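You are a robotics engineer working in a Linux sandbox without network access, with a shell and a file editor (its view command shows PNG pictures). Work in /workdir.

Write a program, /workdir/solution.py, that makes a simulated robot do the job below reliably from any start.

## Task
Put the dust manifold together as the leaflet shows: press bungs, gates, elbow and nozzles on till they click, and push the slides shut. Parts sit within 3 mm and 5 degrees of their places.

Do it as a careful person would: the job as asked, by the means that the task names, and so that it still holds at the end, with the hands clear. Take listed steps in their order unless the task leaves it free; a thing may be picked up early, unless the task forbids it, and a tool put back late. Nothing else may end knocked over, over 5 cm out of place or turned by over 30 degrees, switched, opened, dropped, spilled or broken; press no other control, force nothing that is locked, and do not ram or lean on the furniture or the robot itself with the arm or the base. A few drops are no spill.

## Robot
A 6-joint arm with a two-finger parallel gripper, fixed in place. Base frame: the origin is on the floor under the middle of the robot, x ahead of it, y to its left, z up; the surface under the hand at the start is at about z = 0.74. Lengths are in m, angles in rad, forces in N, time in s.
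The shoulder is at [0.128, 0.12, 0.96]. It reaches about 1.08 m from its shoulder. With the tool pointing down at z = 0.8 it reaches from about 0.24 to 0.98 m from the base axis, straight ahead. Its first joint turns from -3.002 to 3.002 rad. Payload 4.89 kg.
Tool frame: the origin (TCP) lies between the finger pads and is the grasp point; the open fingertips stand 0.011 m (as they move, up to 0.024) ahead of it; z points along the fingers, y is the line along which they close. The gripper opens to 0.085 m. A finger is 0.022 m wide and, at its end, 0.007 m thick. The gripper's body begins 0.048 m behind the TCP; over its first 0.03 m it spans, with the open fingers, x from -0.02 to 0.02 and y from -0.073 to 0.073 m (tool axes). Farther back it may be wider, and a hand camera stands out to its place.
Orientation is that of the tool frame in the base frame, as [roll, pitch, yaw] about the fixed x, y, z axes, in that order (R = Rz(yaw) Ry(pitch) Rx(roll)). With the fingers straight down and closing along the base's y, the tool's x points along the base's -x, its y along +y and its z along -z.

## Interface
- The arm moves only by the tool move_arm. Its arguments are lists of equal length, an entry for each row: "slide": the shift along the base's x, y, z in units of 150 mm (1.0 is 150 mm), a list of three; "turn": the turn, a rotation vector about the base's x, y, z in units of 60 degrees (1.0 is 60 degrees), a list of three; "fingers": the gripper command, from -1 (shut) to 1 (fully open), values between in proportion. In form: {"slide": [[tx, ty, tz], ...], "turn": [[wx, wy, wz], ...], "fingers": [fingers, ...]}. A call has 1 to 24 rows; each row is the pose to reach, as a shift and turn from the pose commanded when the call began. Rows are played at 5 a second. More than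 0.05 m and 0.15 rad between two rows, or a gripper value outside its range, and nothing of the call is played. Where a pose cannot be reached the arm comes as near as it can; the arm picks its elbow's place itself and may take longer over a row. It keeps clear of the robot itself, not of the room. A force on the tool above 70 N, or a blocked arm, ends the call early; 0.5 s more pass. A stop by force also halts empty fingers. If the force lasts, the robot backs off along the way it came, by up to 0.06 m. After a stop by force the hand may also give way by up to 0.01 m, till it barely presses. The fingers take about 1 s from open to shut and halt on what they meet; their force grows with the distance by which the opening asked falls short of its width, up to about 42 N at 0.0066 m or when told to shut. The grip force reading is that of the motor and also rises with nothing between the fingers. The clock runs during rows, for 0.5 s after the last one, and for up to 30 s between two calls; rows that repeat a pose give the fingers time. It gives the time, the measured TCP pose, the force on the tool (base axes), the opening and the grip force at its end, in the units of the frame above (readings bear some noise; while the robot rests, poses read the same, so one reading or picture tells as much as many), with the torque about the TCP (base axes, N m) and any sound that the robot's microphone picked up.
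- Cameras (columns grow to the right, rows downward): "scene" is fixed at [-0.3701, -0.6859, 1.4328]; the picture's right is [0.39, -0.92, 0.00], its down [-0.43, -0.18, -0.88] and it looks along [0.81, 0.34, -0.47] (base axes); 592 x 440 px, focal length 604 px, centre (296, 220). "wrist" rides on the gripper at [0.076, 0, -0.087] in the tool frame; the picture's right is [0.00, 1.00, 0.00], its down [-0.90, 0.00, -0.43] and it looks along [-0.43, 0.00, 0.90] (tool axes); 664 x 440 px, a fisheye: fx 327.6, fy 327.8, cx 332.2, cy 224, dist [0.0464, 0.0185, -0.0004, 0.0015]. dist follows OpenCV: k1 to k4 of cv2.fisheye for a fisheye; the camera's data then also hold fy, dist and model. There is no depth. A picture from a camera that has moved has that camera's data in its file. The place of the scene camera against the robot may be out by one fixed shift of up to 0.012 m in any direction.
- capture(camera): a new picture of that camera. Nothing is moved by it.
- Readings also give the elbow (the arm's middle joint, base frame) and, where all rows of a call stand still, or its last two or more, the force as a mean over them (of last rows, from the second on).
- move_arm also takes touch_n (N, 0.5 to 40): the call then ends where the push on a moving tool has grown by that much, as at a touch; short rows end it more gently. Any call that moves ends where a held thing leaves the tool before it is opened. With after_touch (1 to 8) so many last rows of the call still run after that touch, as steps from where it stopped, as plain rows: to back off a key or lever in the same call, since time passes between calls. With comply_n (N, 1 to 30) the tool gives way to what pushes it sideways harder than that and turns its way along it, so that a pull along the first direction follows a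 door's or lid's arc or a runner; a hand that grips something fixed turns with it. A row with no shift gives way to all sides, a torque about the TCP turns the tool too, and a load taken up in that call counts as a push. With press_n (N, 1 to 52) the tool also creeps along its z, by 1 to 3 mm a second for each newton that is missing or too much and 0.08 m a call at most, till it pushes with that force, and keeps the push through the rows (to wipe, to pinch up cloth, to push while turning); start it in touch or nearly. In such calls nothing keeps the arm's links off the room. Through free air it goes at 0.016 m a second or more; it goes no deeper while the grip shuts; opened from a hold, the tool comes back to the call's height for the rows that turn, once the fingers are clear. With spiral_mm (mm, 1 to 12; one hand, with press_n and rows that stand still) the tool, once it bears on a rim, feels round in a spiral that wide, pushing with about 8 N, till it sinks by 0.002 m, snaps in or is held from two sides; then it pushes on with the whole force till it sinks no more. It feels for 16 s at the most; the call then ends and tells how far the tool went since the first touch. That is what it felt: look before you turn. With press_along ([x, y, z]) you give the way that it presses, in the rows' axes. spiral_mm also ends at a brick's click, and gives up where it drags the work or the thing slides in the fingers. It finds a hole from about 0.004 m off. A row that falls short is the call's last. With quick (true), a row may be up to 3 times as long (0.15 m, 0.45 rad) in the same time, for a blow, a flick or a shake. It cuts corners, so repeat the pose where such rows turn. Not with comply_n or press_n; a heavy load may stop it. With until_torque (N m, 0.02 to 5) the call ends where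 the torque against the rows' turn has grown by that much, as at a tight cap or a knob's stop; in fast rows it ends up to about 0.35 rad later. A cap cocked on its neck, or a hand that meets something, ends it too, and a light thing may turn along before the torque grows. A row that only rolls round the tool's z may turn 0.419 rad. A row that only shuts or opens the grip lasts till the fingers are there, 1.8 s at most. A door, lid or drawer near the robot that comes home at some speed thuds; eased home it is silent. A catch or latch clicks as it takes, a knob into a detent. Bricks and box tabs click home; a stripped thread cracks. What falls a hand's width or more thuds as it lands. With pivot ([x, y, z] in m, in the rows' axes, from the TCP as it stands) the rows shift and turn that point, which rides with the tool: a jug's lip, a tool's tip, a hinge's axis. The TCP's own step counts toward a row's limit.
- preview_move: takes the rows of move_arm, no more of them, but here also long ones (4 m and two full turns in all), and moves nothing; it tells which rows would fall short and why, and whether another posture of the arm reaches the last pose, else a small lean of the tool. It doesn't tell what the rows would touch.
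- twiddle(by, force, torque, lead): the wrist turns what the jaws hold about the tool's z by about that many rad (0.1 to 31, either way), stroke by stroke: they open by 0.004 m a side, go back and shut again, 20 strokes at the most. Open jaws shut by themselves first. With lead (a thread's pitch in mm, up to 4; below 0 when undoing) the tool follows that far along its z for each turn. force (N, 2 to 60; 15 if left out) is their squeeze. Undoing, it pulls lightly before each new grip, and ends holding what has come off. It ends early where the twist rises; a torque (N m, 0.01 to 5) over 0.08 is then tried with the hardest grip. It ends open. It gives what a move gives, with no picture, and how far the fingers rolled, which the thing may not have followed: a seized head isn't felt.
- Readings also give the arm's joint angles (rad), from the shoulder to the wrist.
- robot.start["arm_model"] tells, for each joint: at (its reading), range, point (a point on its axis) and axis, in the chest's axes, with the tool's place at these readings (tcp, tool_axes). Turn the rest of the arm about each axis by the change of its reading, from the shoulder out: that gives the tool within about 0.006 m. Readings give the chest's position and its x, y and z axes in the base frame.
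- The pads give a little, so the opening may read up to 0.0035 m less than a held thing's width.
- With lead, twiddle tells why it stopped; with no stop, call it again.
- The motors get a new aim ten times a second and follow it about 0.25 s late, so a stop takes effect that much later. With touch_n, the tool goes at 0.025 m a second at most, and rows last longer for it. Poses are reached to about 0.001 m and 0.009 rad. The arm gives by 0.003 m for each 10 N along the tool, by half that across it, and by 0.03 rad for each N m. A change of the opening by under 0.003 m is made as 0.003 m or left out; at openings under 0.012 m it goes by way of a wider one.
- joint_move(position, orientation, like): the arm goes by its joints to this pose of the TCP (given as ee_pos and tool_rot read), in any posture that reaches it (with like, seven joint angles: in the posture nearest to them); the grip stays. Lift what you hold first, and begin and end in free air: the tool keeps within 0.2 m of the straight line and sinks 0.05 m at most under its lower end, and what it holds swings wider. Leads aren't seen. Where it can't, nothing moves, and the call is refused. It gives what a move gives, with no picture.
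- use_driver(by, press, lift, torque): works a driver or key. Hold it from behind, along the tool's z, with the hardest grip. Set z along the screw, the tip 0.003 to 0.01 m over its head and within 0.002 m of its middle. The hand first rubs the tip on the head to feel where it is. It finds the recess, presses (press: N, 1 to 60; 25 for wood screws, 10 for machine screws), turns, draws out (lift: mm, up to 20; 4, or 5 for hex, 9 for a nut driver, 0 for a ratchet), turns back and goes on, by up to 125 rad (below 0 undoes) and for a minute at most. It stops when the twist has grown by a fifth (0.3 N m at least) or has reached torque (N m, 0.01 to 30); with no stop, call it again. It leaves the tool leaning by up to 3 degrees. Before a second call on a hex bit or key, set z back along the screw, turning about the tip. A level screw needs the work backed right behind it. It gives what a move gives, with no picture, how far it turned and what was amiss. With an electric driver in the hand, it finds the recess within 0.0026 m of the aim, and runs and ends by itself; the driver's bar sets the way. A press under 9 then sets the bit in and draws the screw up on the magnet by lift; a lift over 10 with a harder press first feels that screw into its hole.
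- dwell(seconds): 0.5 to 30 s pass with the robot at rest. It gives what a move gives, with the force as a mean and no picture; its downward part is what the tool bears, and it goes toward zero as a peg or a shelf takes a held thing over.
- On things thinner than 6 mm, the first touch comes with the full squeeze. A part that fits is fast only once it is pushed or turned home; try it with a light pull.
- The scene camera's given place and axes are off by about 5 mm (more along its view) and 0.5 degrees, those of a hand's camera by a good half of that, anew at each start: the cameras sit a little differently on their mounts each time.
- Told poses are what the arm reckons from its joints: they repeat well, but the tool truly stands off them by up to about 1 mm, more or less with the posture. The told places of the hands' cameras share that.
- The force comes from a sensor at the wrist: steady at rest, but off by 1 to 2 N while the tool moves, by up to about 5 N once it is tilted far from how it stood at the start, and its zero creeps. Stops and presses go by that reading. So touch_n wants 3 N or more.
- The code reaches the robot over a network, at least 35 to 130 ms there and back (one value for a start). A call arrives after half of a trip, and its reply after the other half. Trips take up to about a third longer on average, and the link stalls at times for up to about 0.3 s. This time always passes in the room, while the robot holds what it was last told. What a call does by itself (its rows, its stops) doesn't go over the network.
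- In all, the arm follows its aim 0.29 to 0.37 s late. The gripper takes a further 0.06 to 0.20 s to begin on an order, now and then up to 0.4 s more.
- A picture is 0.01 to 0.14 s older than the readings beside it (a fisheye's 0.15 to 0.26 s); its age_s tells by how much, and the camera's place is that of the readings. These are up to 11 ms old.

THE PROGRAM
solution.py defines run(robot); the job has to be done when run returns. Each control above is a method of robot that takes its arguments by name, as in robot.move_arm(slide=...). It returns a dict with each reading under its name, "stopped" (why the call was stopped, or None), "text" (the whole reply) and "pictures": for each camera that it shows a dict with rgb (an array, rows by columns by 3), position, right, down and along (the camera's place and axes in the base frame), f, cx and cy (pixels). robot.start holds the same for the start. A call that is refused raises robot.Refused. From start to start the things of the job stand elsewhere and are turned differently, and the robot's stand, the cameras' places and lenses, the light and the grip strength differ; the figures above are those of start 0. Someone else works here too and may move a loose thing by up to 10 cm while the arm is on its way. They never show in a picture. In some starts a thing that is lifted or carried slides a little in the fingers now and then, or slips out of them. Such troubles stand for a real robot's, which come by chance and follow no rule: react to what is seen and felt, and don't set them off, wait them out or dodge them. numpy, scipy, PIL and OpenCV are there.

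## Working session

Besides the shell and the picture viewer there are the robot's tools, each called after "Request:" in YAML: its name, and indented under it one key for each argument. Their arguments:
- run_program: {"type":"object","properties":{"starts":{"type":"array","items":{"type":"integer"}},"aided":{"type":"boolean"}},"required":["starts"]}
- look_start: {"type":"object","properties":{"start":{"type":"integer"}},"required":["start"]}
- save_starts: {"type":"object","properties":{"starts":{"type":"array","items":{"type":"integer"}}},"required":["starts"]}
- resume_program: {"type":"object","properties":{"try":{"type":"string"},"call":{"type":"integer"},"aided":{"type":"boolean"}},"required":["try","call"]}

Start 0 reads:
time: 0.0
ee_pos: [0.5626, -0.1302, 1.1102]
tool_rot: [-3.142, 0.0, -3.141]
force: [0.0, 0.0, 0.0]
ft_torque: [0.0, 0.0, 0.0]
grip_width: 0.0851
gripper_force: 0.0
joint angles: [-0.515, 0.024, 0.0, 1.628, 1.655, 1.571, -0.515]
elbow: [0.0731, 0.001, 1.3851]
chest position: [0.0, 0.0, 0.9599]
chest axes: [[1.0, -0.0002, 0.0], [0.0002, 1.0, 0.0], [0.0, 0.0, 1.0]]
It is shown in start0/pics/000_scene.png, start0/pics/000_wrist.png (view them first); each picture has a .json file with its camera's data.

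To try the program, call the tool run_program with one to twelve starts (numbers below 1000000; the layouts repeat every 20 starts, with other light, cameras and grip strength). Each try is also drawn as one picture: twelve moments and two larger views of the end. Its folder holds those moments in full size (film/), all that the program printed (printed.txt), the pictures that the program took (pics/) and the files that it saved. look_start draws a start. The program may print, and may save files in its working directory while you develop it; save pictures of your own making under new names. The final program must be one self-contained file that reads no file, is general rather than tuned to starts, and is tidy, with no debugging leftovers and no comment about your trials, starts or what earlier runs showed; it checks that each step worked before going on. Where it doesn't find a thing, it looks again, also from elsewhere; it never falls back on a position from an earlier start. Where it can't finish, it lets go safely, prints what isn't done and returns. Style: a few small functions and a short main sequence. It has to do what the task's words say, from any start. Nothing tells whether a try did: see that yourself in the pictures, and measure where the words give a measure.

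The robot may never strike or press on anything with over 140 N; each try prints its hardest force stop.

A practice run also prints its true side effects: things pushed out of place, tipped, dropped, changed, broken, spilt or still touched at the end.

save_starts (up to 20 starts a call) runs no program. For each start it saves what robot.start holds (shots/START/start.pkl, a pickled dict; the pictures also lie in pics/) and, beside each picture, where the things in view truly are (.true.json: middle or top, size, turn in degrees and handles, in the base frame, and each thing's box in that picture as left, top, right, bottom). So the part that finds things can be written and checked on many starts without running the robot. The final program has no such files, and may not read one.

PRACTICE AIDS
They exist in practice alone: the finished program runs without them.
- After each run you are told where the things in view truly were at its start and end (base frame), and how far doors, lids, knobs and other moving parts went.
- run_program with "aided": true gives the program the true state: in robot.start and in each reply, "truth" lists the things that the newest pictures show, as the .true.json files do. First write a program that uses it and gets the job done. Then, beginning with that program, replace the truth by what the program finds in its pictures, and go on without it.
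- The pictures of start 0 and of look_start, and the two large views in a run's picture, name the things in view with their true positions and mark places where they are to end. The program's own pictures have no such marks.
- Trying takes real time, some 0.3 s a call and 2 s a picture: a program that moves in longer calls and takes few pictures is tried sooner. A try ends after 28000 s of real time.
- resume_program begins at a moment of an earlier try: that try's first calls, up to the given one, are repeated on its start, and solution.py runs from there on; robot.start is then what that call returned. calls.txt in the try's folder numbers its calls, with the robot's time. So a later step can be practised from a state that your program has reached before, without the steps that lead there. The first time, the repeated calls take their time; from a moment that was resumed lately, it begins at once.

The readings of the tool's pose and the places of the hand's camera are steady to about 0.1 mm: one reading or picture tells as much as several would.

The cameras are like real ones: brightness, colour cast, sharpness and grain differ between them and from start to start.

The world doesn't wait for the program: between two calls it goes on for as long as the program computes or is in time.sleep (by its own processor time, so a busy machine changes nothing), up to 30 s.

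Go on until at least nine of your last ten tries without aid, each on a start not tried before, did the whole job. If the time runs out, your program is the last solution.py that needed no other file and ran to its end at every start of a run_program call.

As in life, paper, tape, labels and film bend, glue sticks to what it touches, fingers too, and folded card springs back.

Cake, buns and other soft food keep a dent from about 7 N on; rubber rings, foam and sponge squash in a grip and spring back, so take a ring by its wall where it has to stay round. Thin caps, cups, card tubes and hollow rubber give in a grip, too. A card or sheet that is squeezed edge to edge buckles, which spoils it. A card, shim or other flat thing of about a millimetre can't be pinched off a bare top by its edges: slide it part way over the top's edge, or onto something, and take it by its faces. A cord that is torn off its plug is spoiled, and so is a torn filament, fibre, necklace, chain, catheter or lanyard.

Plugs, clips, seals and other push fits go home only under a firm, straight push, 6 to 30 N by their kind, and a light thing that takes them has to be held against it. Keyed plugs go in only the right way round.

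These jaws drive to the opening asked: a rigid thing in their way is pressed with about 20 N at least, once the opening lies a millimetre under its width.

```bash
cd /workdir; ls -laR . | head -50; cat start0/pics/*.json; nproc; free -g; python3 -c "import numpy, scipy, cv2, PIL; print(numpy.__version__, scipy.__version__, cv2.__version__, PIL.__version__)"
```

```text
.:
total 16
drwxr-xr-x  4 agent agent 4096 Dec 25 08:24 .
drwxr-xr-x 22 root  root  4096 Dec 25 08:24 ..
drwxr-xr-x  2 agent agent 4096 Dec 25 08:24 pics
drwxr-xr-x  3 agent agent 4096 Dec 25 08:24 start0

./pics:
total 8
drwxr-xr-x 2 agent agent 4096 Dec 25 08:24 .
drwxr-xr-x 4 agent agent 4096 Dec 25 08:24 ..

./start0:
total 12
drwxr-xr-x 3 agent agent 4096 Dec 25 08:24 .
drwxr-xr-x 4 agent agent 4096 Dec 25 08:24 ..
drwxr-xr-x 2 agent agent 4096 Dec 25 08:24 pics

./start0/pics:
total 864
drwxr-xr-x 2 agent agent   4096 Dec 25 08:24 .
drwxr-xr-x 3 agent agent   4096 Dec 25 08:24 ..
-rw-r--r-- 1 agent agent    200 Jan  1  1970 000_scene.json
-rw-r--r-- 1 agent agent 418979 Jan  1  1970 000_scene.png
-rw-r--r-- 1 agent agent    271 Jan  1  1970 000_wrist.json
-rw-r--r-- 1 agent agent 445101 Jan  1  1970 000_wrist.png
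{"position": [-0.3701, -0.6859, 1.4328], "right": [0.3891, -0.9212, 0.0], "down": [-0.4296, -0.1814, -0.8846], "along": [0.8149, 0.3442, -0.4664], "f": 604.4, "cx": 296.0, "cy": 220.0, "age_s": 0.022}{"position": [0.4857, -0.1301, 1.1977], "right": [0.001, 1.0, 0.0011], "down": [0.9022, -0.0014, 0.4312], "along": [0.4312, 0.0006, -0.9022], "f": 327.6, "cx": 332.2, "cy": 224.0, "fy": 327.8, "dist": [0.0464, 0.0185, -0.0004, 0.0015], "model": "fisheye", "age_s": 0.196}2
               total        used        free      shared  buff/cache   available
Mem:               3           0           3           0           0           3
Swap:              0           0           0
2.3.5 1.16.1 4.12.0 12.3.0
```

View /workdir/start0/pics/000_scene.png

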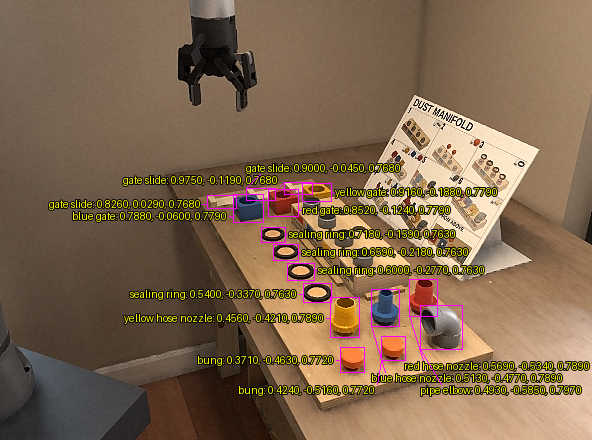

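View /workdir/start0/pics/000_wrist.png

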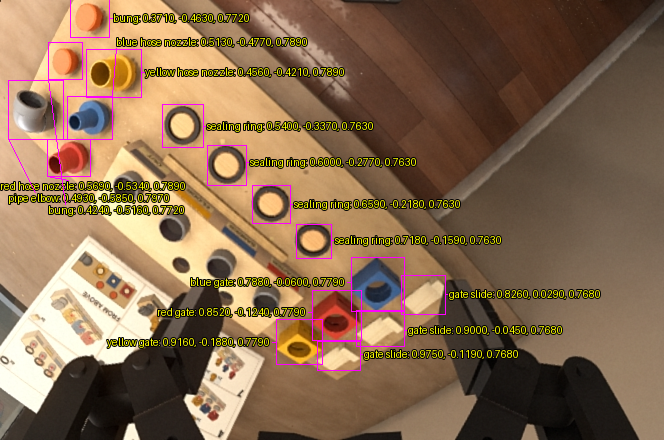

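Request:
save_starts:
  starts: [0,1,2,3,4,5,6,7,8,9,10,11,12,13,14,15,16,17,18,19]

```text
shots/0: start.pkl, pics/000_scene.true.json, pics/000_wrist.true.json
shots/1: start.pkl, pics/000_scene.true.json, pics/000_wrist.true.json
shots/2: start.pkl, pics/000_scene.true.json, pics/000_wrist.true.json
shots/3: start.pkl, pics/000_scene.true.json, pics/000_wrist.true.json
shots/4: start.pkl, pics/000_scene.true.json, pics/000_wrist.true.json
shots/5: start.pkl, pics/000_scene.true.json, pics/000_wrist.true.json
shots/6: start.pkl, pics/000_scene.true.json, pics/000_wrist.true.json
shots/7: start.pkl, pics/000_scene.true.json, pics/000_wrist.true.json
shots/8: start.pkl, pics/000_scene.true.json, pics/000_wrist.true.json
shots/9: start.pkl, pics/000_scene.true.json, pics/000_wrist.true.json
shots/10: start.pkl, pics/000_scene.true.json, pics/000_wrist.true.json
shots/11: start.pkl, pics/000_scene.true.json, pics/000_wrist.true.json
shots/12: start.pkl, pics/000_scene.true.json, pics/000_wrist.true.json
shots/13: start.pkl, pics/000_scene.true.json, pics/000_wrist.true.json
shots/14: start.pkl, pics/000_scene.true.json, pics/000_wrist.true.json
shots/15: start.pkl, pics/000_scene.true.json, pics/000_wrist.true.json
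shots/16: start.pkl, pics/000_scene.true.json, pics/000_wrist.true.json
shots/17: start.pkl, pics/000_scene.true.json, pics/000_wrist.true.json
shots/18: start.pkl, pics/000_scene.true.json, pics/000_wrist.true.json
shots/19: start.pkl, pics/000_scene.true.json, pics/000_wrist.true.json
```

```bash
cd /workdir; ls shots/0 shots/0/pics; cat shots/0/pics/*wrist.true.json | head -c 7000; python3 -c "
import pickle
d=pickle.load(open('shots/0/start.pkl','rb'))
for k,v in d.items():
    if k!='pictures': print(k, v)
print({k:list(v.keys()) for k,v in d['pictures'].items()})
"
```

```text
shots/0:
pics
start.pkl

shots/0/pics:
000_scene.json
000_scene.png
000_scene.true.json
000_wrist.json
000_wrist.png
000_wrist.true.json
{"time_s": 0.0, "things": [{"name": "sealing ring", "centre": [0.718, -0.159, 0.763], "size": [0.054, 0.054, 0.008], "yaw": -135.0, "tilt": 0, "foot_top_z": [0.759, 0.767], "box": [296, 224, 331, 258]}, {"name": "sealing ring", "centre": [0.659, -0.218, 0.763], "size": [0.054, 0.054, 0.008], "yaw": -135.0, "tilt": 0, "foot_top_z": [0.759, 0.767], "box": [252, 185, 290, 223]}, {"name": "sealing ring", "centre": [0.6, -0.277, 0.763], "size": [0.054, 0.054, 0.008], "yaw": -135.0, "tilt": 0, "foot_top_z": [0.759, 0.767], "box": [207, 145, 246, 185]}, {"name": "sealing ring", "centre": [0.54, -0.337, 0.763], "size": [0.054, 0.054, 0.008], "yaw": -135.0, "tilt": 0, "foot_top_z": [0.759, 0.767], "box": [162, 104, 203, 147]}, {"name": "gate slide", "centre": [0.975, -0.119, 0.768], "size": [0.044, 0.075, 0.018], "yaw": -135.0, "tilt": 0, "foot_top_z": [0.759, 0.777], "box": [317, 341, 360, 370]}, {"name": "gate slide", "centre": [0.9, -0.045, 0.768], "size": [0.044, 0.075, 0.018], "yaw": -135.0, "tilt": 0, "foot_top_z": [0.759, 0.777], "box": [356, 310, 404, 346]},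 {"name": "gate slide", "centre": [0.826, 0.029, 0.768], "size": [0.044, 0.075, 0.018], "yaw": -135.0, "tilt": 0, "foot_top_z": [0.759, 0.777], "box": [401, 275, 445, 314]}, {"name": "red gate", "centre": [0.852, -0.124, 0.779], "size": [0.056, 0.056, 0.04], "yaw": -135.0, "tilt": 0, "foot_top_z": [0.759, 0.799], "box": [312, 290, 361, 340]}, {"name": "red hose nozzle", "centre": [0.569, -0.534, 0.789], "size": [0.05, 0.05, 0.059], "yaw": -135.0, "tilt": 0, "foot_top_z": [0.759, 0.818], "box": [47, 139, 90, 176]}, {"name": "blue gate", "centre": [0.788, -0.06, 0.779], "size": [0.056, 0.056, 0.04], "yaw": -135.0, "tilt": 0, "foot_top_z": [0.759, 0.799], "box": [351, 257, 404, 311]}, {"name": "blue hose nozzle", "centre": [0.513, -0.477, 0.789], "size": [0.05, 0.05, 0.059], "yaw": -135.0, "tilt": 0, "foot_top_z": [0.759, 0.818], "box": [67, 96, 112, 139]}, {"name": "yellow gate", "centre": [0.916, -0.188, 0.779], "size": [0.056, 0.056, 0.04], "yaw": -135.0, "tilt": 0, "foot_top_z": [0.759, 0.799], "box": [276, 319, 322, 364]}, {"name": "yellow hose nozzle", "centre": [0.456, -0.421, 0.789], "size": [0.05, 0.05, 0.059], "yaw": -135.0, "tilt": 0, "foot_top_z": [0.759, 0.818], "box": [86, 49, 141, 97]}, {"name": "pipe elbow", "centre": [0.493, -0.585, 0.797], "size": [0.064, 0.049, 0.075], "yaw": 135.0, "tilt": 0, "foot_top_z": [0.759, 0.834], "box": [8, 80, 63, 139]}, {"name": "bung", "centre": [0.424, -0.516, 0.772], "size": [0.038, 0.038, 0.026], "yaw": -135.0, "tilt": 0, "foot_top_z": [0.759, 0.785], "box": [48, 42, 82, 79]}, {"name": "bung", "centre": [0.371, -0.463, 0.772], "size": [0.038, 0.038, 0.026], "yaw": -135.0, "tilt": 0, "foot_top_z": [0.759, 0.785], "box": [70, -3, 109, 37]}]}stopped None
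text time: 0.0
ee_pos: [0.5626, -0.1302, 1.1102]
tool_rot: [-3.142, 0.0, -3.141]
force: [0.0, 0.0, 0.0]
ft_torque: [0.0, 0.0, 0.0]
grip_width: 0.0851
gripper_force: 0.0
joint angles: [-0.515, 0.024, 0.0, 1.628, 1.655, 1.571, -0.515]
elbow: [0.0731, 0.001, 1.3851]
chest position: [0.0, 0.0, 0.9599]
chest axes: [[1.0, -0.0002, 0.0], [0.0002, 1.0, 0.0], [0.0, 0.0, 1.0]]
time 0.0
ee_pos [0.5626, -0.1302, 1.1102]
tool_rot [-3.142, 0.0, -3.141]
force [0.0, 0.0, 0.0]
ft_torque [0.0, 0.0, 0.0]
grip_width 0.0851
gripper_force 0.0
joint angles [-0.515, 0.024, 0.0, 1.628, 1.655, 1.571, -0.515]
elbow [0.0731, 0.001, 1.3851]
chest position [0.0, 0.0, 0.9599]
chest axes [[1.0, -0.0002, 0.0], [0.0002, 1.0, 0.0], [0.0, 0.0, 1.0]]
arm_model {'at': [-0.51452, 0.02513, 0.0, 1.62874, 1.65475, 1.5708, -0.51435], 'range': [[-2.96706, 2.96706], [-1.65806, 1.95477], [0.0, 0.0], [0.03491, 2.86234], [-1.15192, 4.76475], [-2.96706, 2.96706], [-3.05433, 3.05433]], 'point': [[0.06, 0.0, 0.0], [0.1279, 0.1201, 0.0], [0.1279, 0.1201, 0.0], [0.0728, 0.0008, 0.4249], [0.4128, -0.1914, 0.3923], [0.4753, -0.0809, 0.3923], [0.5624, -0.1301, 0.2924]], 'axis': [[0.0, 0.0, 1.0], [0.4922, 0.8705, 0.0], [0.0, 0.0, 0.0], [0.4922, 0.8705, 0.0], [-0.4922, -0.8705, 0.0], [-0.8705, 0.4922, -0.0008], [0.0007, -0.0004, -1.0]], 'slides': [False, False, False, False, False, False, False], 'tcp': [0.5625, -0.1302, 0.1503], 'tool_axes': [[-1.0, 0.0003, -0.0007], [0.0003, 1.0, -0.0004], [0.0007, -0.0004, -1.0]]}
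{'scene': ['position', 'right', 'down', 'along', 'f', 'cx', 'cy', 'age_s', 'rgb'], 'wrist': ['position', 'right', 'down', 'along', 'f', 'cx', 'cy', 'fy', 'dist', 'model', 'age_s', 'rgb']}
```

```bash
cd /workdir; mkdir -p v; python3 -c "
from PIL import Image
im=Image.open('shots/0/pics/000_scene.png'); print(im.size)
im.crop((190,80,560,420)).resize((1480,1360),Image.LANCZOS).save('v/a.png')
W=Image.new('RGB',(664*3,440*2))
for i in range(6):
    W.paste(Image.open(f'shots/{i}/pics/000_wrist.png'),((i%3)*664,(i//3)*440))
W.save('v/b.png')
"
python3 - <<'E'
import json,pickle
for s in range(20):
    t=json.load(open(f'/workdir/shots/{s}/pics/000_scene.true.json'))['things']
    d=pickle.load(open(f'/workdir/shots/{s}/start.pkl','rb'))
    import numpy as np
    rings=[x for x in t if x['name']=='sealing ring']
    print(s,len(t),d['ee_pos'],d['tool_rot'],np.mean([r['centre'] for r in rings],0).round(3),rings[0]['yaw'],d['chest position'], d['pictures']['scene']['position'])
E
```

```text
(592, 440)
0 16 [0.5626, -0.1302, 1.1102] [-3.142, 0.0, -3.141] [ 0.629 -0.248  0.763] -135.0 [0.0, 0.0, 0.9599] [-0.3701 -0.6859  1.4328]
1 16 [0.5703, -0.2605, 1.0591] [-3.14, 0.0, -3.141] [ 0.594 -0.212  0.763] -135.0 [-0.0, 0.0, 0.9598] [-0.4881 -0.6349  1.2324]
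2 16 [0.5571, -0.0594, 1.0882] [-3.142, 0.0, 3.141] [ 0.735 -0.212  0.763] -135.0 [-0.0001, 0.0001, 0.96] [ 0.0342 -0.623   1.1791]
3 16 [0.4062, -0.2204, 1.0704] [3.142, 0.0, 3.142] [ 0.594 -0.283  0.763] -135.0 [0.0, 0.0002, 0.96] [-0.3871 -0.8892  1.2637]
4 16 [0.343, -0.4502, 1.03] [-3.142, 0.0, 3.14] [ 0.771 -0.248  0.763] -135.0 [-0.0001, -0.0001, 0.9599] [-0.0977 -0.2752  1.2938]
5 16 [0.5996, 0.1669, 1.0603] [3.142, 0.0, 3.141] [ 0.594 -0.212  0.763] -135.0 [-0.0, 0.0, 0.96] [-0.1925 -0.0343  1.1669]
6 16 [0.4316, -0.3658, 1.0988] [-3.141, 0.0, 3.141] [ 0.771 -0.248  0.763] -135.0 [-0.0001, 0.0, 0.96] [ 0.0524 -0.6129  1.243 ]
7 16 [0.304, -0.5338, 1.0789] [3.142, 0.0, -3.14] [ 0.665 -0.283  0.763] -135.0 [-0.0002, 0.0, 0.9599] [-0.1745 -0.368   1.2702]
8 16 [0.5404, 0.1488, 1.0718] [3.14, -0.002, -3.142] [ 0.629 -0.248  0.763] -135.0 [-0.0002, -0.0001, 0.9602] [-0.2198 -0.3064  1.1377]
9 16 [0.5635, -0.1655, 1.1023] [-3.142, -0.002, -3.141] [ 0.735 -0.142  0.763] -135.0 [0.0001, -0.0, 0.96] [ 0.2229 -0.8087  1.1237]
10 16 [0.4554, -0.3183, 1.0378] [3.14, -0.002, -3.14] [ 0.594 -0.212  0.763] -135.0 [0.0002, 0.0001, 0.96] [-0.1327 -0.5405  1.2403]
11 16 [0.2638, -0.499, 1.025] [3.142, 0.0, 3.14] [ 0.7   -0.248  0.763] -135.0 [0.0001, 0.0001, 0.9599] [-0.8536 -0.7216  1.4548]
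12 16 [0.5981, -0.2265, 1.1043] [-3.14, 0.0, 3.14] [ 0.629 -0.177  0.763] -135.0 [-0.0, -0.0002, 0.9601] [-0.1674 -0.326   1.2152]
13 16 [0.631, 0.0959, 1.0689] [3.142, -0.002, -3.141] [ 0.558 -0.177  0.763] -135.0 [-0.0001, -0.0, 0.96] [-0.3583 -0.7883  1.4341]
14 16 [0.3923, -0.4361, 1.1052] [-3.142, 0.0, 3.142] [ 0.735 -0.142  0.763] -135.0 [0.0001, 0.0002, 0.9602] [-0.1336 -0.3818  1.1764]
15 16 [0.5289, 0.1852, 1.0694] [3.141, 0.002, 3.141] [ 0.771 -0.177  0.763] -135.0 [0.0001, -0.0001, 0.9599] [-0.5082 -0.3288  1.2138]
16 16 [0.4804, -0.0793, 1.0483] [-3.142, 0.0, -3.141] [ 0.559 -0.177  0.763] -135.0 [-0.0001, 0.0, 0.96] [-0.1756 -0.45    1.2655]
17 16 [0.5447, 0.0203, 1.0374] [3.141, 0.0, 3.142] [ 0.559 -0.177  0.763] -135.0 [0.0002, 0.0, 0.9601] [0.4983 0.6478 1.0987]
18 16 [0.4439, -0.3237, 1.0376] [3.141, 0.0, -3.142] [ 0.7   -0.318  0.763] -135.0 [0.0001, -0.0001, 0.9599] [-0.4348 -0.6505  1.1783]
19 16 [0.56, -0.0246, 1.0707] [3.142, 0.0, 3.142] [ 0.594 -0.212  0.763] -135.0 [0.0001, 0.0002, 0.96] [-0.1927 -0.3304  1.2158]
```

View /workdir/v/a.png

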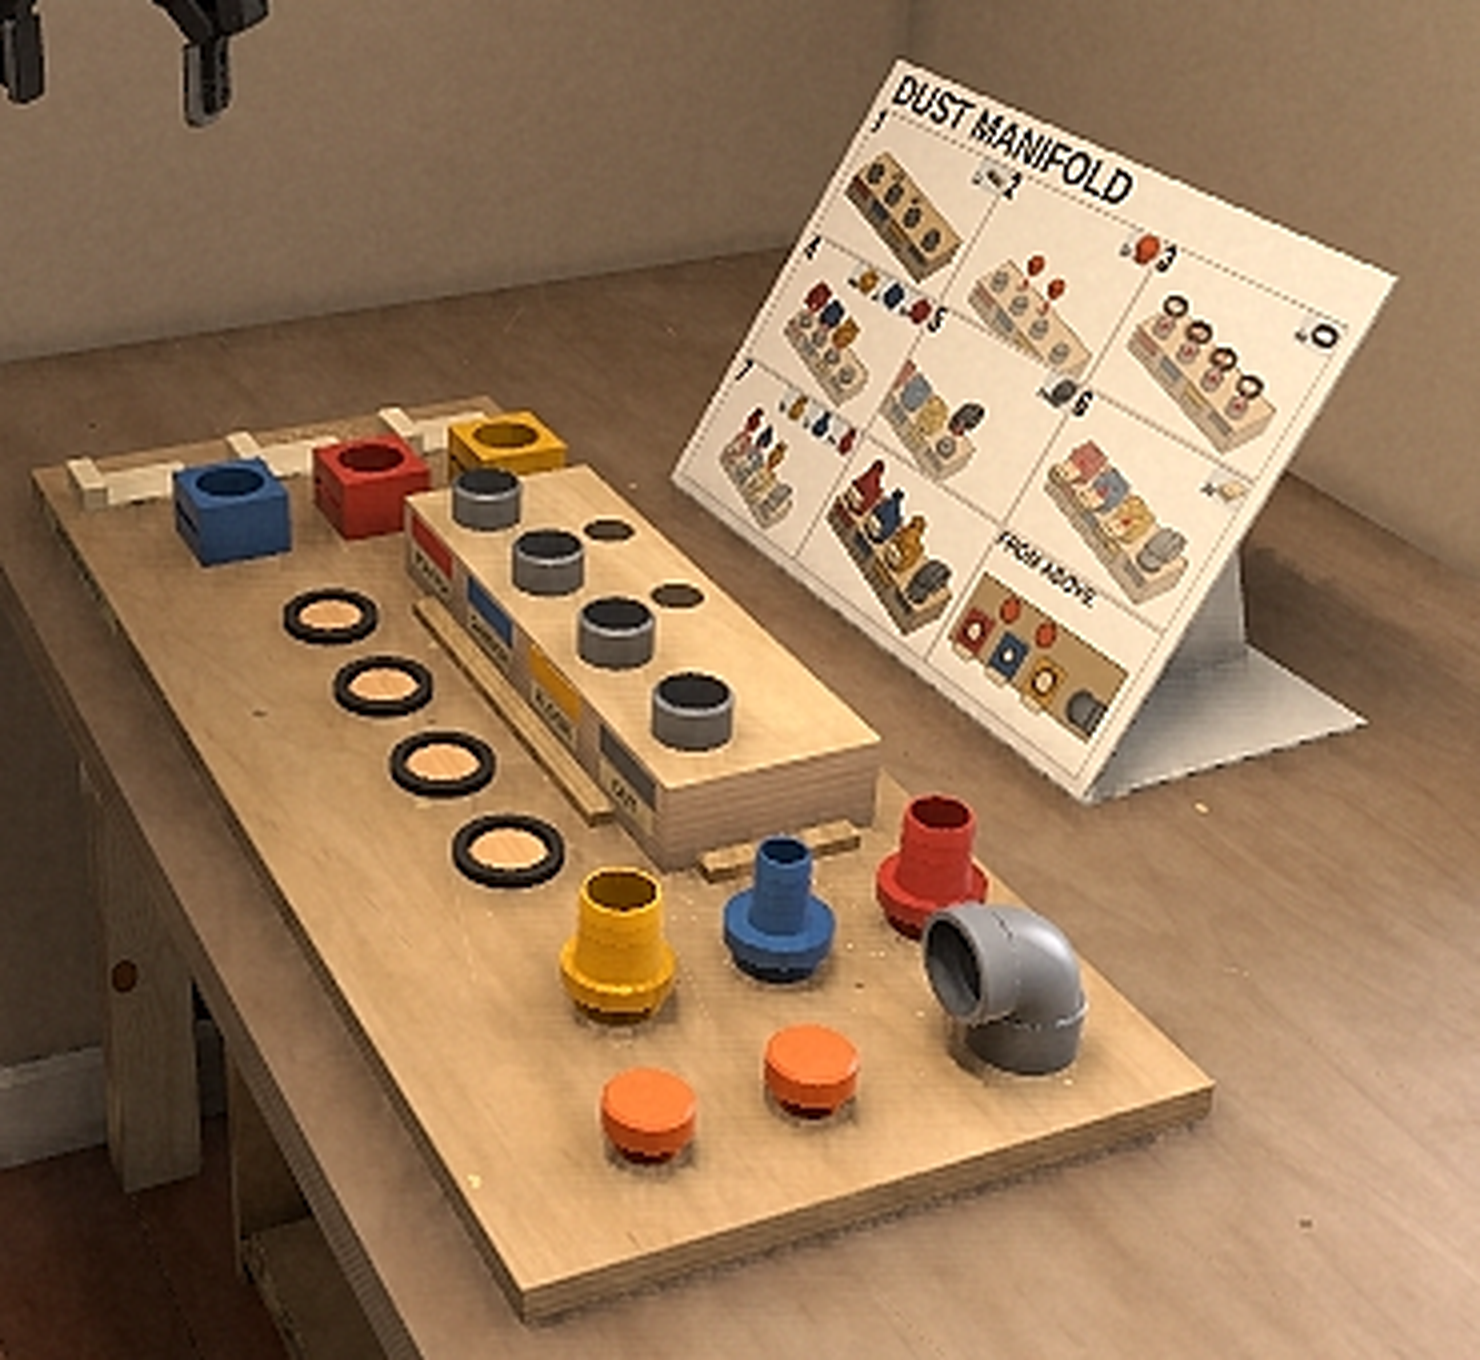

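View /workdir/v/b.png

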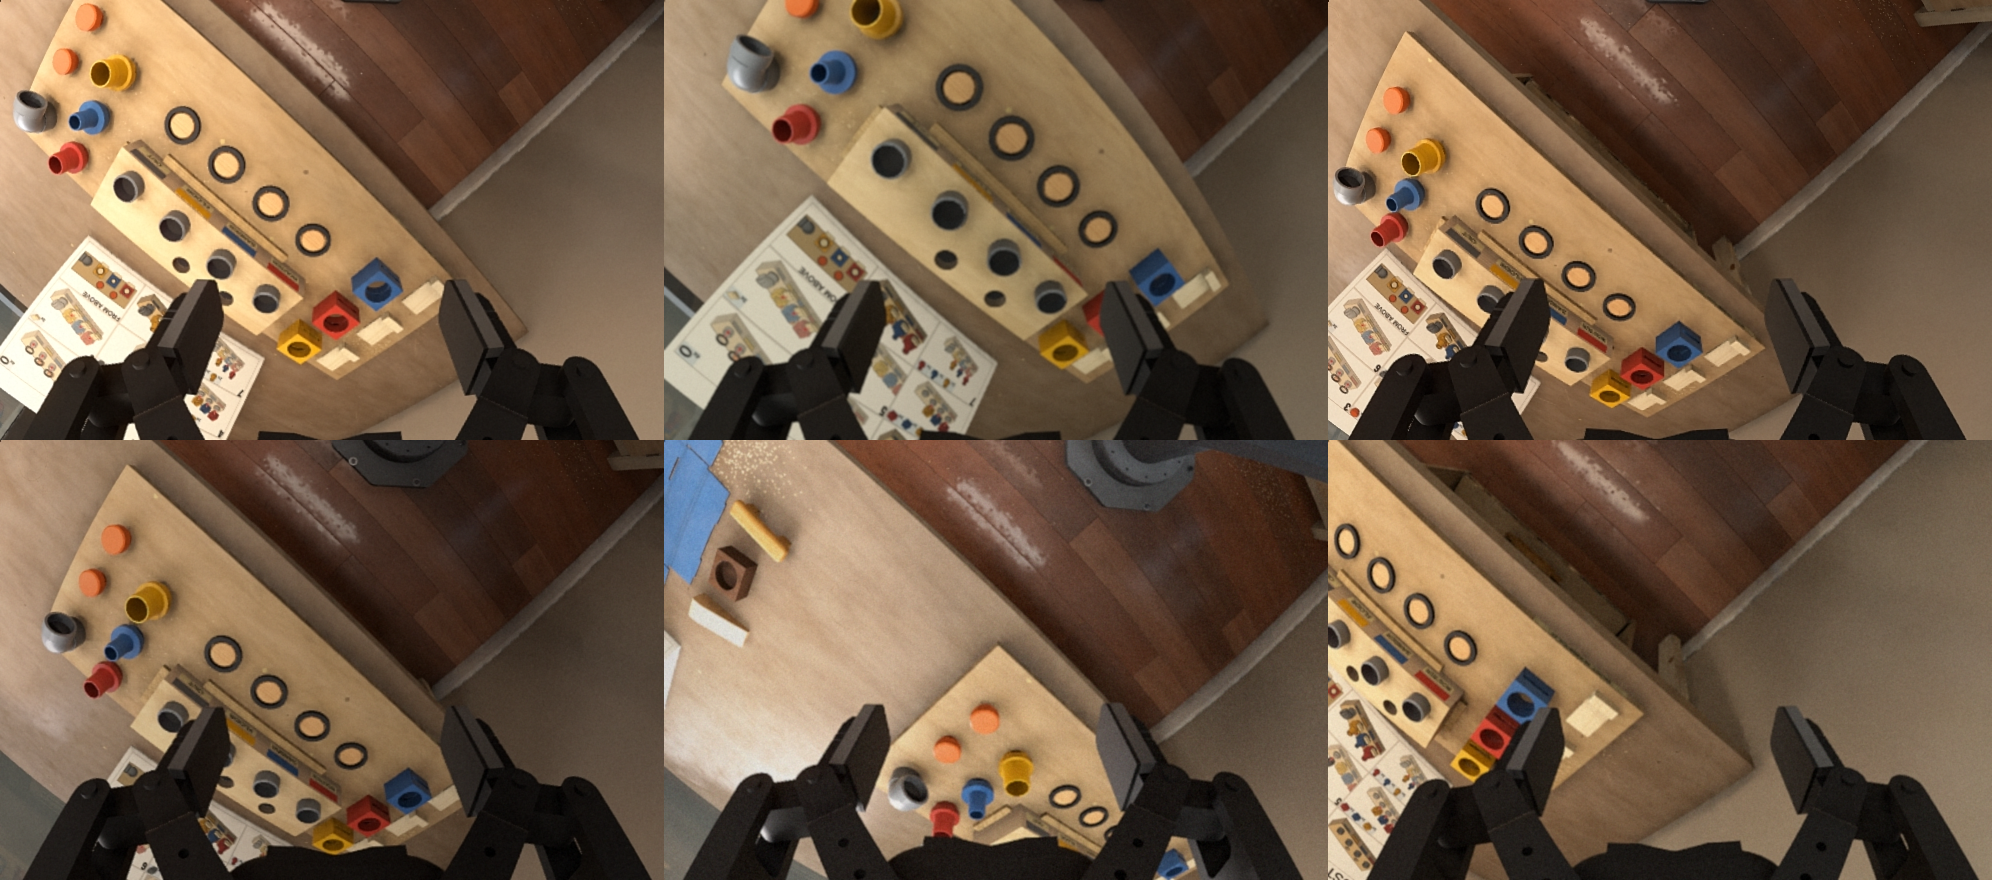

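```bash
cd /workdir; python3 - <<'E'
import json,pickle, numpy as np
U=np.array([np.cos(np.radians(-135)),np.sin(np.radians(-135))]); V=np.array([-U[1],U[0]])
print(U,V)
for s in range(20):
    t=json.load(open(f'/workdir/shots/{s}/pics/000_scene.true.json'))['things']
    rings=[x for x in t if x['name']=='sealing ring']
    c=np.mean([r['centre'] for r in rings],0)[:2]
    print(s,' '.join(f"{x['name'][:1]}{x['name'].split()[-1][:2]}({(np.array(x['centre'][:2])-c)@U*1000:.0f},{(np.array(x['centre'][:2])-c)@V*1000:.0f},{x['yaw']:.0f})" for x in t) if s<4 else set((x['yaw'],x['foot_top_z'][0]) for x in t), 
    np.abs(np.array([np.array(x['centre'][:2])-c for x in t])-(ref if s else 0)).max().round(4))
    if s==0: ref=np.array([np.array(x['centre'][:2])-c for x in t])
E
```

```text
[-0.70710678 -0.70710678] [ 0.70710678 -0.70710678]
0 sri(-126,0,-135) sri(-42,0,-135) sri(41,-0,-135) sri(126,0,-135) gsl(-336,153,-135) gsl(-335,48,-135) gsl(-335,-57,-135) rga(-245,70,-135) rno(245,160,-135) bga(-245,-21,-135) bno(244,80,-135) yga(-245,161,-135) yno(245,-0,-135) pel(335,142,135) bbu(335,45,-135) bbu(335,-30,-135) 0.3458
1 sri(-126,-0,-135) sri(-42,1,-135) sri(42,-0,-135) sri(126,-0,-135) gsl(-335,153,-135) gsl(-335,49,-135) gsl(-335,-57,-135) rga(-245,71,-135) rno(245,160,-135) bga(-245,-20,-135) bno(245,80,-135) yga(-245,160,-135) yno(244,-0,-135) pel(335,143,135) bbu(335,45,-135) bbu(335,-30,-135) 0.0008
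2 sri(-126,-0,-135) sri(-42,-0,-135) sri(42,1,-135) sri(126,-0,-135) gsl(-335,154,-135) gsl(-335,49,-135) gsl(-335,-57,-135) rga(-245,70,-135) rno(246,160,-135) bga(-244,-20,-135) bno(245,80,-135) yga(-245,160,-135) yno(245,-0,-135) pel(335,143,135) bbu(335,45,-135) bbu(335,-30,-135) 0.001
3 sri(-126,0,-135) sri(-42,0,-135) sri(42,-0,-135) sri(126,-0,-135) gsl(-334,153,-135) gsl(-335,48,-135) gsl(-335,-57,-135) rga(-245,70,-135) rno(245,160,-135) bga(-245,-21,-135) bno(245,80,-135) yga(-245,160,-135) yno(245,-0,-135) pel(334,142,135) bbu(335,45,-135) bbu(335,-30,-135) 0.0008
4 {(135.0, 0.759), (-135.0, 0.759)} 0.0007
5 {(135.0, 0.759), (-135.0, 0.759)} 0.0008
6 {(135.0, 0.759), (-135.0, 0.759)} 0.0007
7 {(135.0, 0.759), (-135.0, 0.759)} 0.0008
8 {(135.0, 0.759), (-135.0, 0.759)} 0.0
9 {(135.0, 0.759), (-135.0, 0.759)} 0.001
10 {(135.0, 0.759), (-135.0, 0.759)} 0.0008
11 {(135.0, 0.759), (-135.0, 0.759)} 0.0008
12 {(135.0, 0.759), (-135.0, 0.759)} 0.001
13 {(135.0, 0.759), (-135.0, 0.759)} 0.0008
14 {(135.0, 0.759), (-135.0, 0.759)} 0.001
15 {(135.0, 0.759), (-135.0, 0.759)} 0.0008
16 {(135.0, 0.759), (-135.0, 0.759)} 0.001
17 {(135.0, 0.759), (-135.0, 0.759)} 0.001
18 {(135.0, 0.759), (-135.0, 0.759)} 0.0008
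19 {(135.0, 0.759), (-135.0, 0.759)} 0.0008
```

Request:
look_start:
  start: 9

```text
time: 0.0
ee_pos: [0.5635, -0.1655, 1.1023]
tool_rot: [-3.142, -0.002, -3.141]
force: [0.0, 0.0, 0.0]
ft_torque: [0.0, 0.0, 0.0]
grip_width: 0.0851
gripper_force: 0.1
joint angles: [-0.572, 0.054, 0.0, 1.618, 1.672, 1.571, -0.574]
elbow: [0.0829, -0.0069, 1.3838]
chest position: [0.0001, -0.0, 0.96]
chest axes: [[1.0, -0.0002, 0.0], [0.0002, 1.0, 0.0], [0.0, 0.0, 1.0]]
pictures: runs/002_start9/pics/000_scene.png, runs/002_start9/pics/000_wrist.png
```

View /workdir/runs/002_start9/pics/000_scene.png

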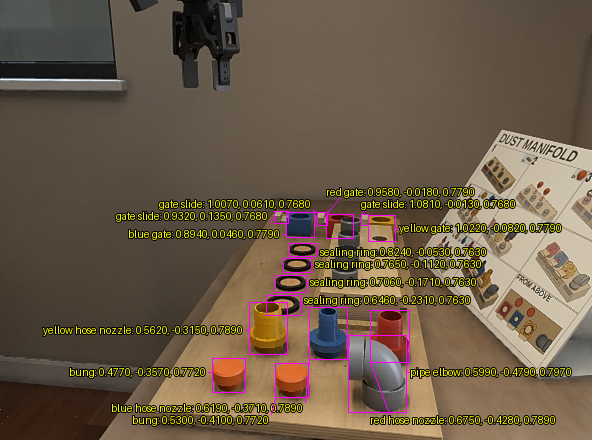

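```bash
cd /workdir; cat > cam.py <<'E'
import numpy as np, json, pickle, cv2
from PIL import Image
def load(path):
    d=json.load(open(path.replace('.png','.json'))); d['rgb']=np.array(Image.open(path).convert('RGB')); return d
def axes(p): return np.array([p['right'],p['down'],p['along']],float)
def project(p,X):
    X=np.asarray(X,float); c=(X-np.array(p['position']))@axes(p).T
    if p.get('model')=='fisheye':
        r=np.hypot(c[...,0],c[...,1]); th=np.arctan2(r,c[...,2]); k=p['dist']; t2=th*th
        d=th*(1+t2*(k[0]+t2*(k[1]+t2*(k[2]+t2*k[3]))))/np.maximum(r,1e-9)
        return np.stack([p['cx']+p['f']*d*c[...,0],p['cy']+p['fy']*d*c[...,1]],-1)
    return np.stack([p['cx']+p['f']*c[...,0]/c[...,2],p['cy']+p['f']*c[...,1]/c[...,2]],-1)
def ray(p,uv):
    uv=np.asarray(uv,float); x=(uv[...,0]-p['cx'])/p['f']; y=(uv[...,1]-p['cy'])/p.get('fy',p['f'])
    if p.get('model')=='fisheye':
        d=np.hypot(x,y); th=d.copy(); k=p['dist']
        for _ in range(20):
            t2=th*th; th=d/(1+t2*(k[0]+t2*(k[1]+t2*(k[2]+t2*k[3]))))
        s=np.sin(th)/np.maximum(d,1e-9); c=np.stack([x*s,y*s,np.cos(th)],-1)
    else: c=np.stack([x,y,np.ones_like(x)],-1)
    c=c@axes(p); return c/np.linalg.norm(c,axis=-1,keepdims=True)
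def onz(p,uv,z):
    r=ray(p,uv); o=np.array(p['position']); return o+r*((z-o[2])/r[...,2])[...,None]
def tri(obs):
    A=np.zeros((3,3));b=np.zeros(3)
    for p,uv in obs:
        r=ray(p,uv);M=np.eye(3)-np.outer(r,r);A+=M;b+=M@np.array(p['position'])
    return np.linalg.solve(A,b)
def plane(p,o,ex,ey,w,h,res):
    xs=(np.arange(int(w/res))+.5)*res-w/2; ys=h/2-(np.arange(int(h/res))+.5)*res
    P=np.array(o)+xs[None,:,None]*np.array(ex)+ys[:,None,None]*np.array(ey)
    uv=project(p,P).astype(np.float32)
    return cv2.remap(p['rgb'],uv[...,0],uv[...,1],cv2.INTER_CUBIC)
U=np.array([-1,-1,0])/2**.5; V=np.array([1,-1,0])/2**.5; Z=np.array([0,0,1.])
E
python3 - <<'E'
from cam import *
s=load('shots/0/pics/000_scene.png'); w=load('shots/0/pics/000_wrist.png')
O=np.array([.6293,-.2478,0])
def k(X): return ((X-O)@np.array([U,V,Z]).T).round(4)
for a,b in [((461,281),(90,236)),((358,200),(264,356)),((190+693/4,80+690/4),(126,187)),((190+486/4,80+483/4),(266,302)),((190+677/4,80+596/4),(181,264)),((190+878/4,80+738/4),(92,204))]:
    print(k(tri([(s,a),(w,b)])))
# leaflet top corners from two scene cams
s9=load('shots/9/pics/000_scene.png'); s9['position']=np.array(s9['position'])-[.735-.629,-.142+.248,0]
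print(k(tri([(s,(190+897/4,80+58/4)),(s9,(503,129))])))
E
```

```text
[0.1692 0.317  0.7325]
[-0.2564  0.2955  0.7314]
[0.128  0.1022 0.8253]
[-0.1306  0.1055  0.8211]
[-0.      0.1627  0.8015]
[0.1682 0.1858 0.8027]
[-0.1567  0.3688  1.0234]
```

```bash
cd /workdir; cat > base.py <<'E'
import numpy as np, cv2, pickle
from scipy.spatial.transform import Rotation as Rot
Z=np.array([0,0,1.])
class Arm:
    def __init__(s,robot):
        s.r=robot; s.last=robot.start; s.sync(); s.g=np.clip(robot.start['grip_width'],0,.085)
    def sync(s):
        s.p=np.array(s.last['ee_pos']); s.R=Rot.from_euler('xyz',s.last['tool_rot'])
    def rows(s,poses,g=None,**kw):
        if g is not None: s.g=g
        sl=[((p-s.p)/.15).tolist() for p,R in poses]
        tu=[((R*s.R.inv()).as_rotvec()/(np.pi/3)).tolist() for p,R in poses]
        s.last=s.r.move_arm(slide=sl,turn=tu,fingers=[float(np.clip(s.g/.0425-1,-1,1))]*len(poses),**kw)
        if s.last['stopped'] or 'press_n' in kw or 'comply_n' in kw: s.sync()
        else: s.p,s.R=poses[-1]
        return s.last
    def go(s,p=None,R=None,g=None,step=.04,hold=1,**kw):
        p=s.p if p is None else np.array(p,float); R=s.R if R is None else R
        p0,R0=s.p,s.R; w=(R*R0.inv()).as_rotvec()
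        n=max(1,int(np.ceil(max(np.linalg.norm(p-p0)/step,np.linalg.norm(w)/.14))))
        poses=[(p0+(p-p0)*i/n,Rot.from_rotvec(w*i/n)*R0) for i in range(1,n+1)]+[(p,R)]*hold
        for i in range(0,len(poses),20):
            r=s.rows(poses[i:i+20],g,**kw)
            if r['stopped']: break
        return r
def down(xdir):
    x=np.array(xdir,float); x/=np.linalg.norm(x)
    return Rot.from_matrix(np.array([x,np.cross(-Z,x),-Z]).T)
U=np.array([-1,-1,0])/2**.5; V=np.array([1,-1,0])/2**.5
CAM=np.array([.076,0,-.087])
def brief(r): 
    return f"t={r['time']} p={r['ee_pos']} rot={r['tool_rot']} F={r['force']} T={r['ft_torque']} w={r['grip_width']} gf={r['gripper_force']} stop={r['stopped']}"
E
cat base.py > solution.py; cat >> solution.py <<'E'
def run(robot):
    a=Arm(robot); O=np.array([.6293,-.2478,0])
    K=lambda u,v,z:O+u*U+v*V+z*Z
    R0=down(-V)
    r=a.go(K(0,0,1.1),R0); print(r['text'],r.keys(),r['pictures'].keys())
    R=Rot.from_rotvec(-U*np.radians(-55))*R0
    print(R.as_matrix(), V)
    for u,v,z in [(-.03,.08,1.0),(-.15,.17,1.03),(-.03,.17,1.03),(.09,.17,1.03),(.09,.13,.93),(-.03,.13,.93),(-.15,.13,.93)]:
        r=a.go(K(u,v,z)-R.apply(CAM),R); print(brief(r)); r=robot.capture(camera='wrist')
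    print(r['text'],r.keys())
    a.go(K(0,0,1.1),R0)
    for u,v,z in [(0,.05,1.05),(-.28,0,1.0),(.28,0,1.0)]:
        r=a.go(K(u,v,z)-R0.apply(CAM),R0); print(brief(r)); r=robot.capture(camera='wrist')
E
python3 -c "
exec(open('base.py').read())
R0=down(-V); R=Rot.from_rotvec(-U*np.radians(-55))*R0; print(R.as_matrix()[:,2], R.apply(CAM), V)"
```

```text
[ 0.57922797 -0.57922797 -0.57357644] [-0.0812169   0.0812169  -0.01235441] [ 0.70710678 -0.70710678  0.        ]
```

Request:
run_program:
  starts: [0]

```text
start 0: the program ran to its end; ended at 27 s after 22 calls; force stops 0; side effects: none; picture: runs/003_start0/film.png
truly, at the start (base frame, m): sealing ring middle [0.718, -0.159, 0.763], turned -135.0 degrees; sealing ring middle [0.659, -0.218, 0.763], turned -135.0 degrees; sealing ring middle [0.6, -0.277, 0.763], turned -135.0 degrees; sealing ring middle [0.54, -0.337, 0.763], turned -135.0 degrees; gate slide middle [0.975, -0.119, 0.768], turned -135.0 degrees; gate slide middle [0.9, -0.045, 0.768], turned -135.0 degrees; gate slide middle [0.826, 0.029, 0.768], turned -135.0 degrees; red gate middle [0.852, -0.124, 0.779], turned -135.0 degrees; red hose nozzle middle [0.569, -0.534, 0.789], turned -135.0 degrees; blue gate middle [0.788, -0.06, 0.779], turned -135.0 degrees; blue hose nozzle middle [0.513, -0.477, 0.789], turned -135.0 degrees; yellow gate middle [0.916, -0.188, 0.779], turned -135.0 degrees; yellow hose nozzle middle [0.456, -0.421, 0.789], turned -135.0 degrees; pipe elbow middle [0.493, -0.585, 0.797], turned 135.0 degrees; bung middle [0.424, -0.516, 0.772], turned -135.0 degrees; bung middle [0.371, -0.463, 0.772], turned -135.0 degrees
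truly, at the end (base frame, m): sealing ring middle [0.718, -0.159, 0.763], turned -135.0 degrees; sealing ring middle [0.659, -0.218, 0.763], turned -135.0 degrees; sealing ring middle [0.6, -0.277, 0.763], turned -135.0 degrees; sealing ring middle [0.54, -0.337, 0.763], turned -135.0 degrees; gate slide middle [0.975, -0.119, 0.768], turned -135.0 degrees; gate slide middle [0.9, -0.045, 0.768], turned -135.0 degrees; gate slide middle [0.826, 0.029, 0.768], turned -135.0 degrees; red gate middle [0.852, -0.124, 0.779], turned -135.0 degrees; red hose nozzle middle [0.569, -0.534, 0.789], turned -135.0 degrees; blue gate middle [0.788, -0.06, 0.779], turned -135.0 degrees; blue hose nozzle middle [0.513, -0.477, 0.789], turned -135.0 degrees; yellow gate middle [0.916, -0.188, 0.779], turned -135.0 degrees; yellow hose nozzle middle [0.456, -0.421, 0.789], turned -135.0 degrees; pipe elbow middle [0.493, -0.585, 0.797], turned 135.0 degrees; bung middle [0.424, -0.516, 0.772], turned -135.0 degrees; bung middle [0.371, -0.463, 0.772], turned -135.0 degrees
time: 2.2
ee_pos: [0.6294, -0.2482, 1.1]
tool_rot: [-3.138, -0.002, 2.353]
force: [0.1, 0.6, 0.2]
ft_torque: [-0.09, 0.02, 0.02]
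grip_width: 0.0851
gripper_force: 0.1
joint angles: [-0.627, 0.278, 0.0, 1.361, 1.635, 1.574, 0.161]
elbow: [0.158, -0.0628, 1.3691]
joints allow a turn about the tool's z of: [2.793, -3.142]
chest position: [0.0, 0.0, 0.9599]
chest axes: [[1.0, -0.0001, 0.0], [0.0001, 1.0, 0.0], [0.0, 0.0, 1.0]] dict_keys(['stopped', 'text', 'time', 'ee_pos', 'tool_rot', 'force', 'ft_torque', 'grip_width', 'gripper_force', 'joint angles', 'elbow', "joints allow a turn about the tool's z of", 'chest position', 'chest axes', 'pictures']) dict_keys([])
[[-0.40557979  0.70710678  0.57922797]
 [ 0.40557979  0.70710678 -0.57922797]
 [-0.81915204  0.         -0.57357644]] [ 0.70710678 -0.70710678  0.        ]
t=4.6 p=[0.7879, -0.3646, 1.0125] rot=[3.14, 0.96, 2.351] F=[-0.9, 2.1, 1.9] T=[-0.03, 0.1, -0.08] w=0.0851 gf=0.1 stop=None
t=6.5 p=[0.9365, -0.3425, 1.0426] rot=[3.14, 0.96, 2.353] F=[-1.0, 1.9, 1.9] T=[-0.01, 0.09, -0.06] w=0.0851 gf=0.0 stop=None
t=8.2 p=[0.852, -0.4284, 1.0429] rot=[3.138, 0.961, 2.351] F=[-0.3, 2.1, 2.0] T=[-0.02, 0.16, -0.13] w=0.0851 gf=0.1 stop=None
t=10.2 p=[0.7668, -0.5132, 1.0424] rot=[3.14, 0.96, 2.351] F=[-0.6, 2.6, 1.9] T=[-0.05, 0.13, -0.16] w=0.0851 gf=0.0 stop=None
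t=11.9 p=[0.7387, -0.4847, 0.9424] rot=[3.14, 0.962, 2.351] F=[-0.7, 2.0, 2.1] T=[0.0, 0.14, -0.09] w=0.0851 gf=0.1 stop=None
t=13.7 p=[0.8239, -0.3991, 0.9428] rot=[3.14, 0.96, 2.352] F=[-1.0, 1.4, 2.1] T=[0.06, 0.1, -0.02] w=0.0851 gf=0.0 stop=None
t=15.4 p=[0.9086, -0.3145, 0.9429] rot=[-3.142, 0.96, 2.352] F=[-0.9, 2.1, 1.8] T=[-0.03, 0.07, -0.08] w=0.0851 gf=0.0 stop=None
taken dict_keys(['stopped', 'text', 'taken', 'pictures'])
t=20.3 p=[0.7184, -0.3366, 0.963] rot=[-3.14, 0.004, 2.351] F=[0.0, 0.6, 0.3] T=[-0.08, 0.01, 0.02] w=0.0851 gf=0.1 stop=None
t=23.2 p=[0.881, -0.1031, 0.9131] rot=[-3.14, 0.004, 2.351] F=[0.3, 0.1, -0.2] T=[-0.01, 0.06, 0.01] w=0.0851 gf=0.0 stop=None
t=27.2 p=[0.4849, -0.4999, 0.9131] rot=[-3.141, 0.005, 2.351] F=[0.0, 0.2, -0.4] T=[-0.01, 0.01, 0.01] w=0.0851 gf=0.1 stop=None
```

```bash
cd /workdir; ls runs/003_start0 runs/003_start0/pics; cat runs/003_start0/calls.txt | cut -c1-200 | head -8; python3 - <<'E'
from cam import *
import glob
fs=sorted(glob.glob('runs/003_start0/pics/*wrist.png'))
print(fs)
W=Image.new('RGB',(664*2,440*2))
for i,f in enumerate([fs[1],fs[3],fs[5],fs[7]]): W.paste(Image.open(f).rotate(180),((i%2)*664,(i//2)*440))
W.save('v/a.png')
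E
```

```text
runs/003_start0:
calls.txt
film
film.png
pics
printed.txt
solution.py

runs/003_start0/pics:
000_scene.json
000_scene.png
000_wrist.json
000_wrist.png
003_wrist.json
003_wrist.png
006_wrist.json
006_wrist.png
008_wrist.json
008_wrist.png
010_wrist.json
010_wrist.png
013_wrist.json
013_wrist.png
015_wrist.json
015_wrist.png
017_wrist.json
017_wrist.png
021_wrist.json
021_wrist.png
023_wrist.json
023_wrist.png
026_wrist.json
026_wrist.png
1 2.2 s move_arm
2 4.6 s move_arm
3 4.7 s capture
4 6.5 s move_arm
5 6.6 s capture
6 8.2 s move_arm
7 8.4 s capture
8 10.2 s move_arm
['runs/003_start0/pics/000_wrist.png', 'runs/003_start0/pics/003_wrist.png', 'runs/003_start0/pics/006_wrist.png', 'runs/003_start0/pics/008_wrist.png', 'runs/003_start0/pics/010_wrist.png', 'runs/003_start0/pics/013_wrist.png', 'runs/003_start0/pics/015_wrist.png', 'runs/003_start0/pics/017_wrist.png', 'runs/003_start0/pics/021_wrist.png', 'runs/003_start0/pics/023_wrist.png', 'runs/003_start0/pics/026_wrist.png']
```

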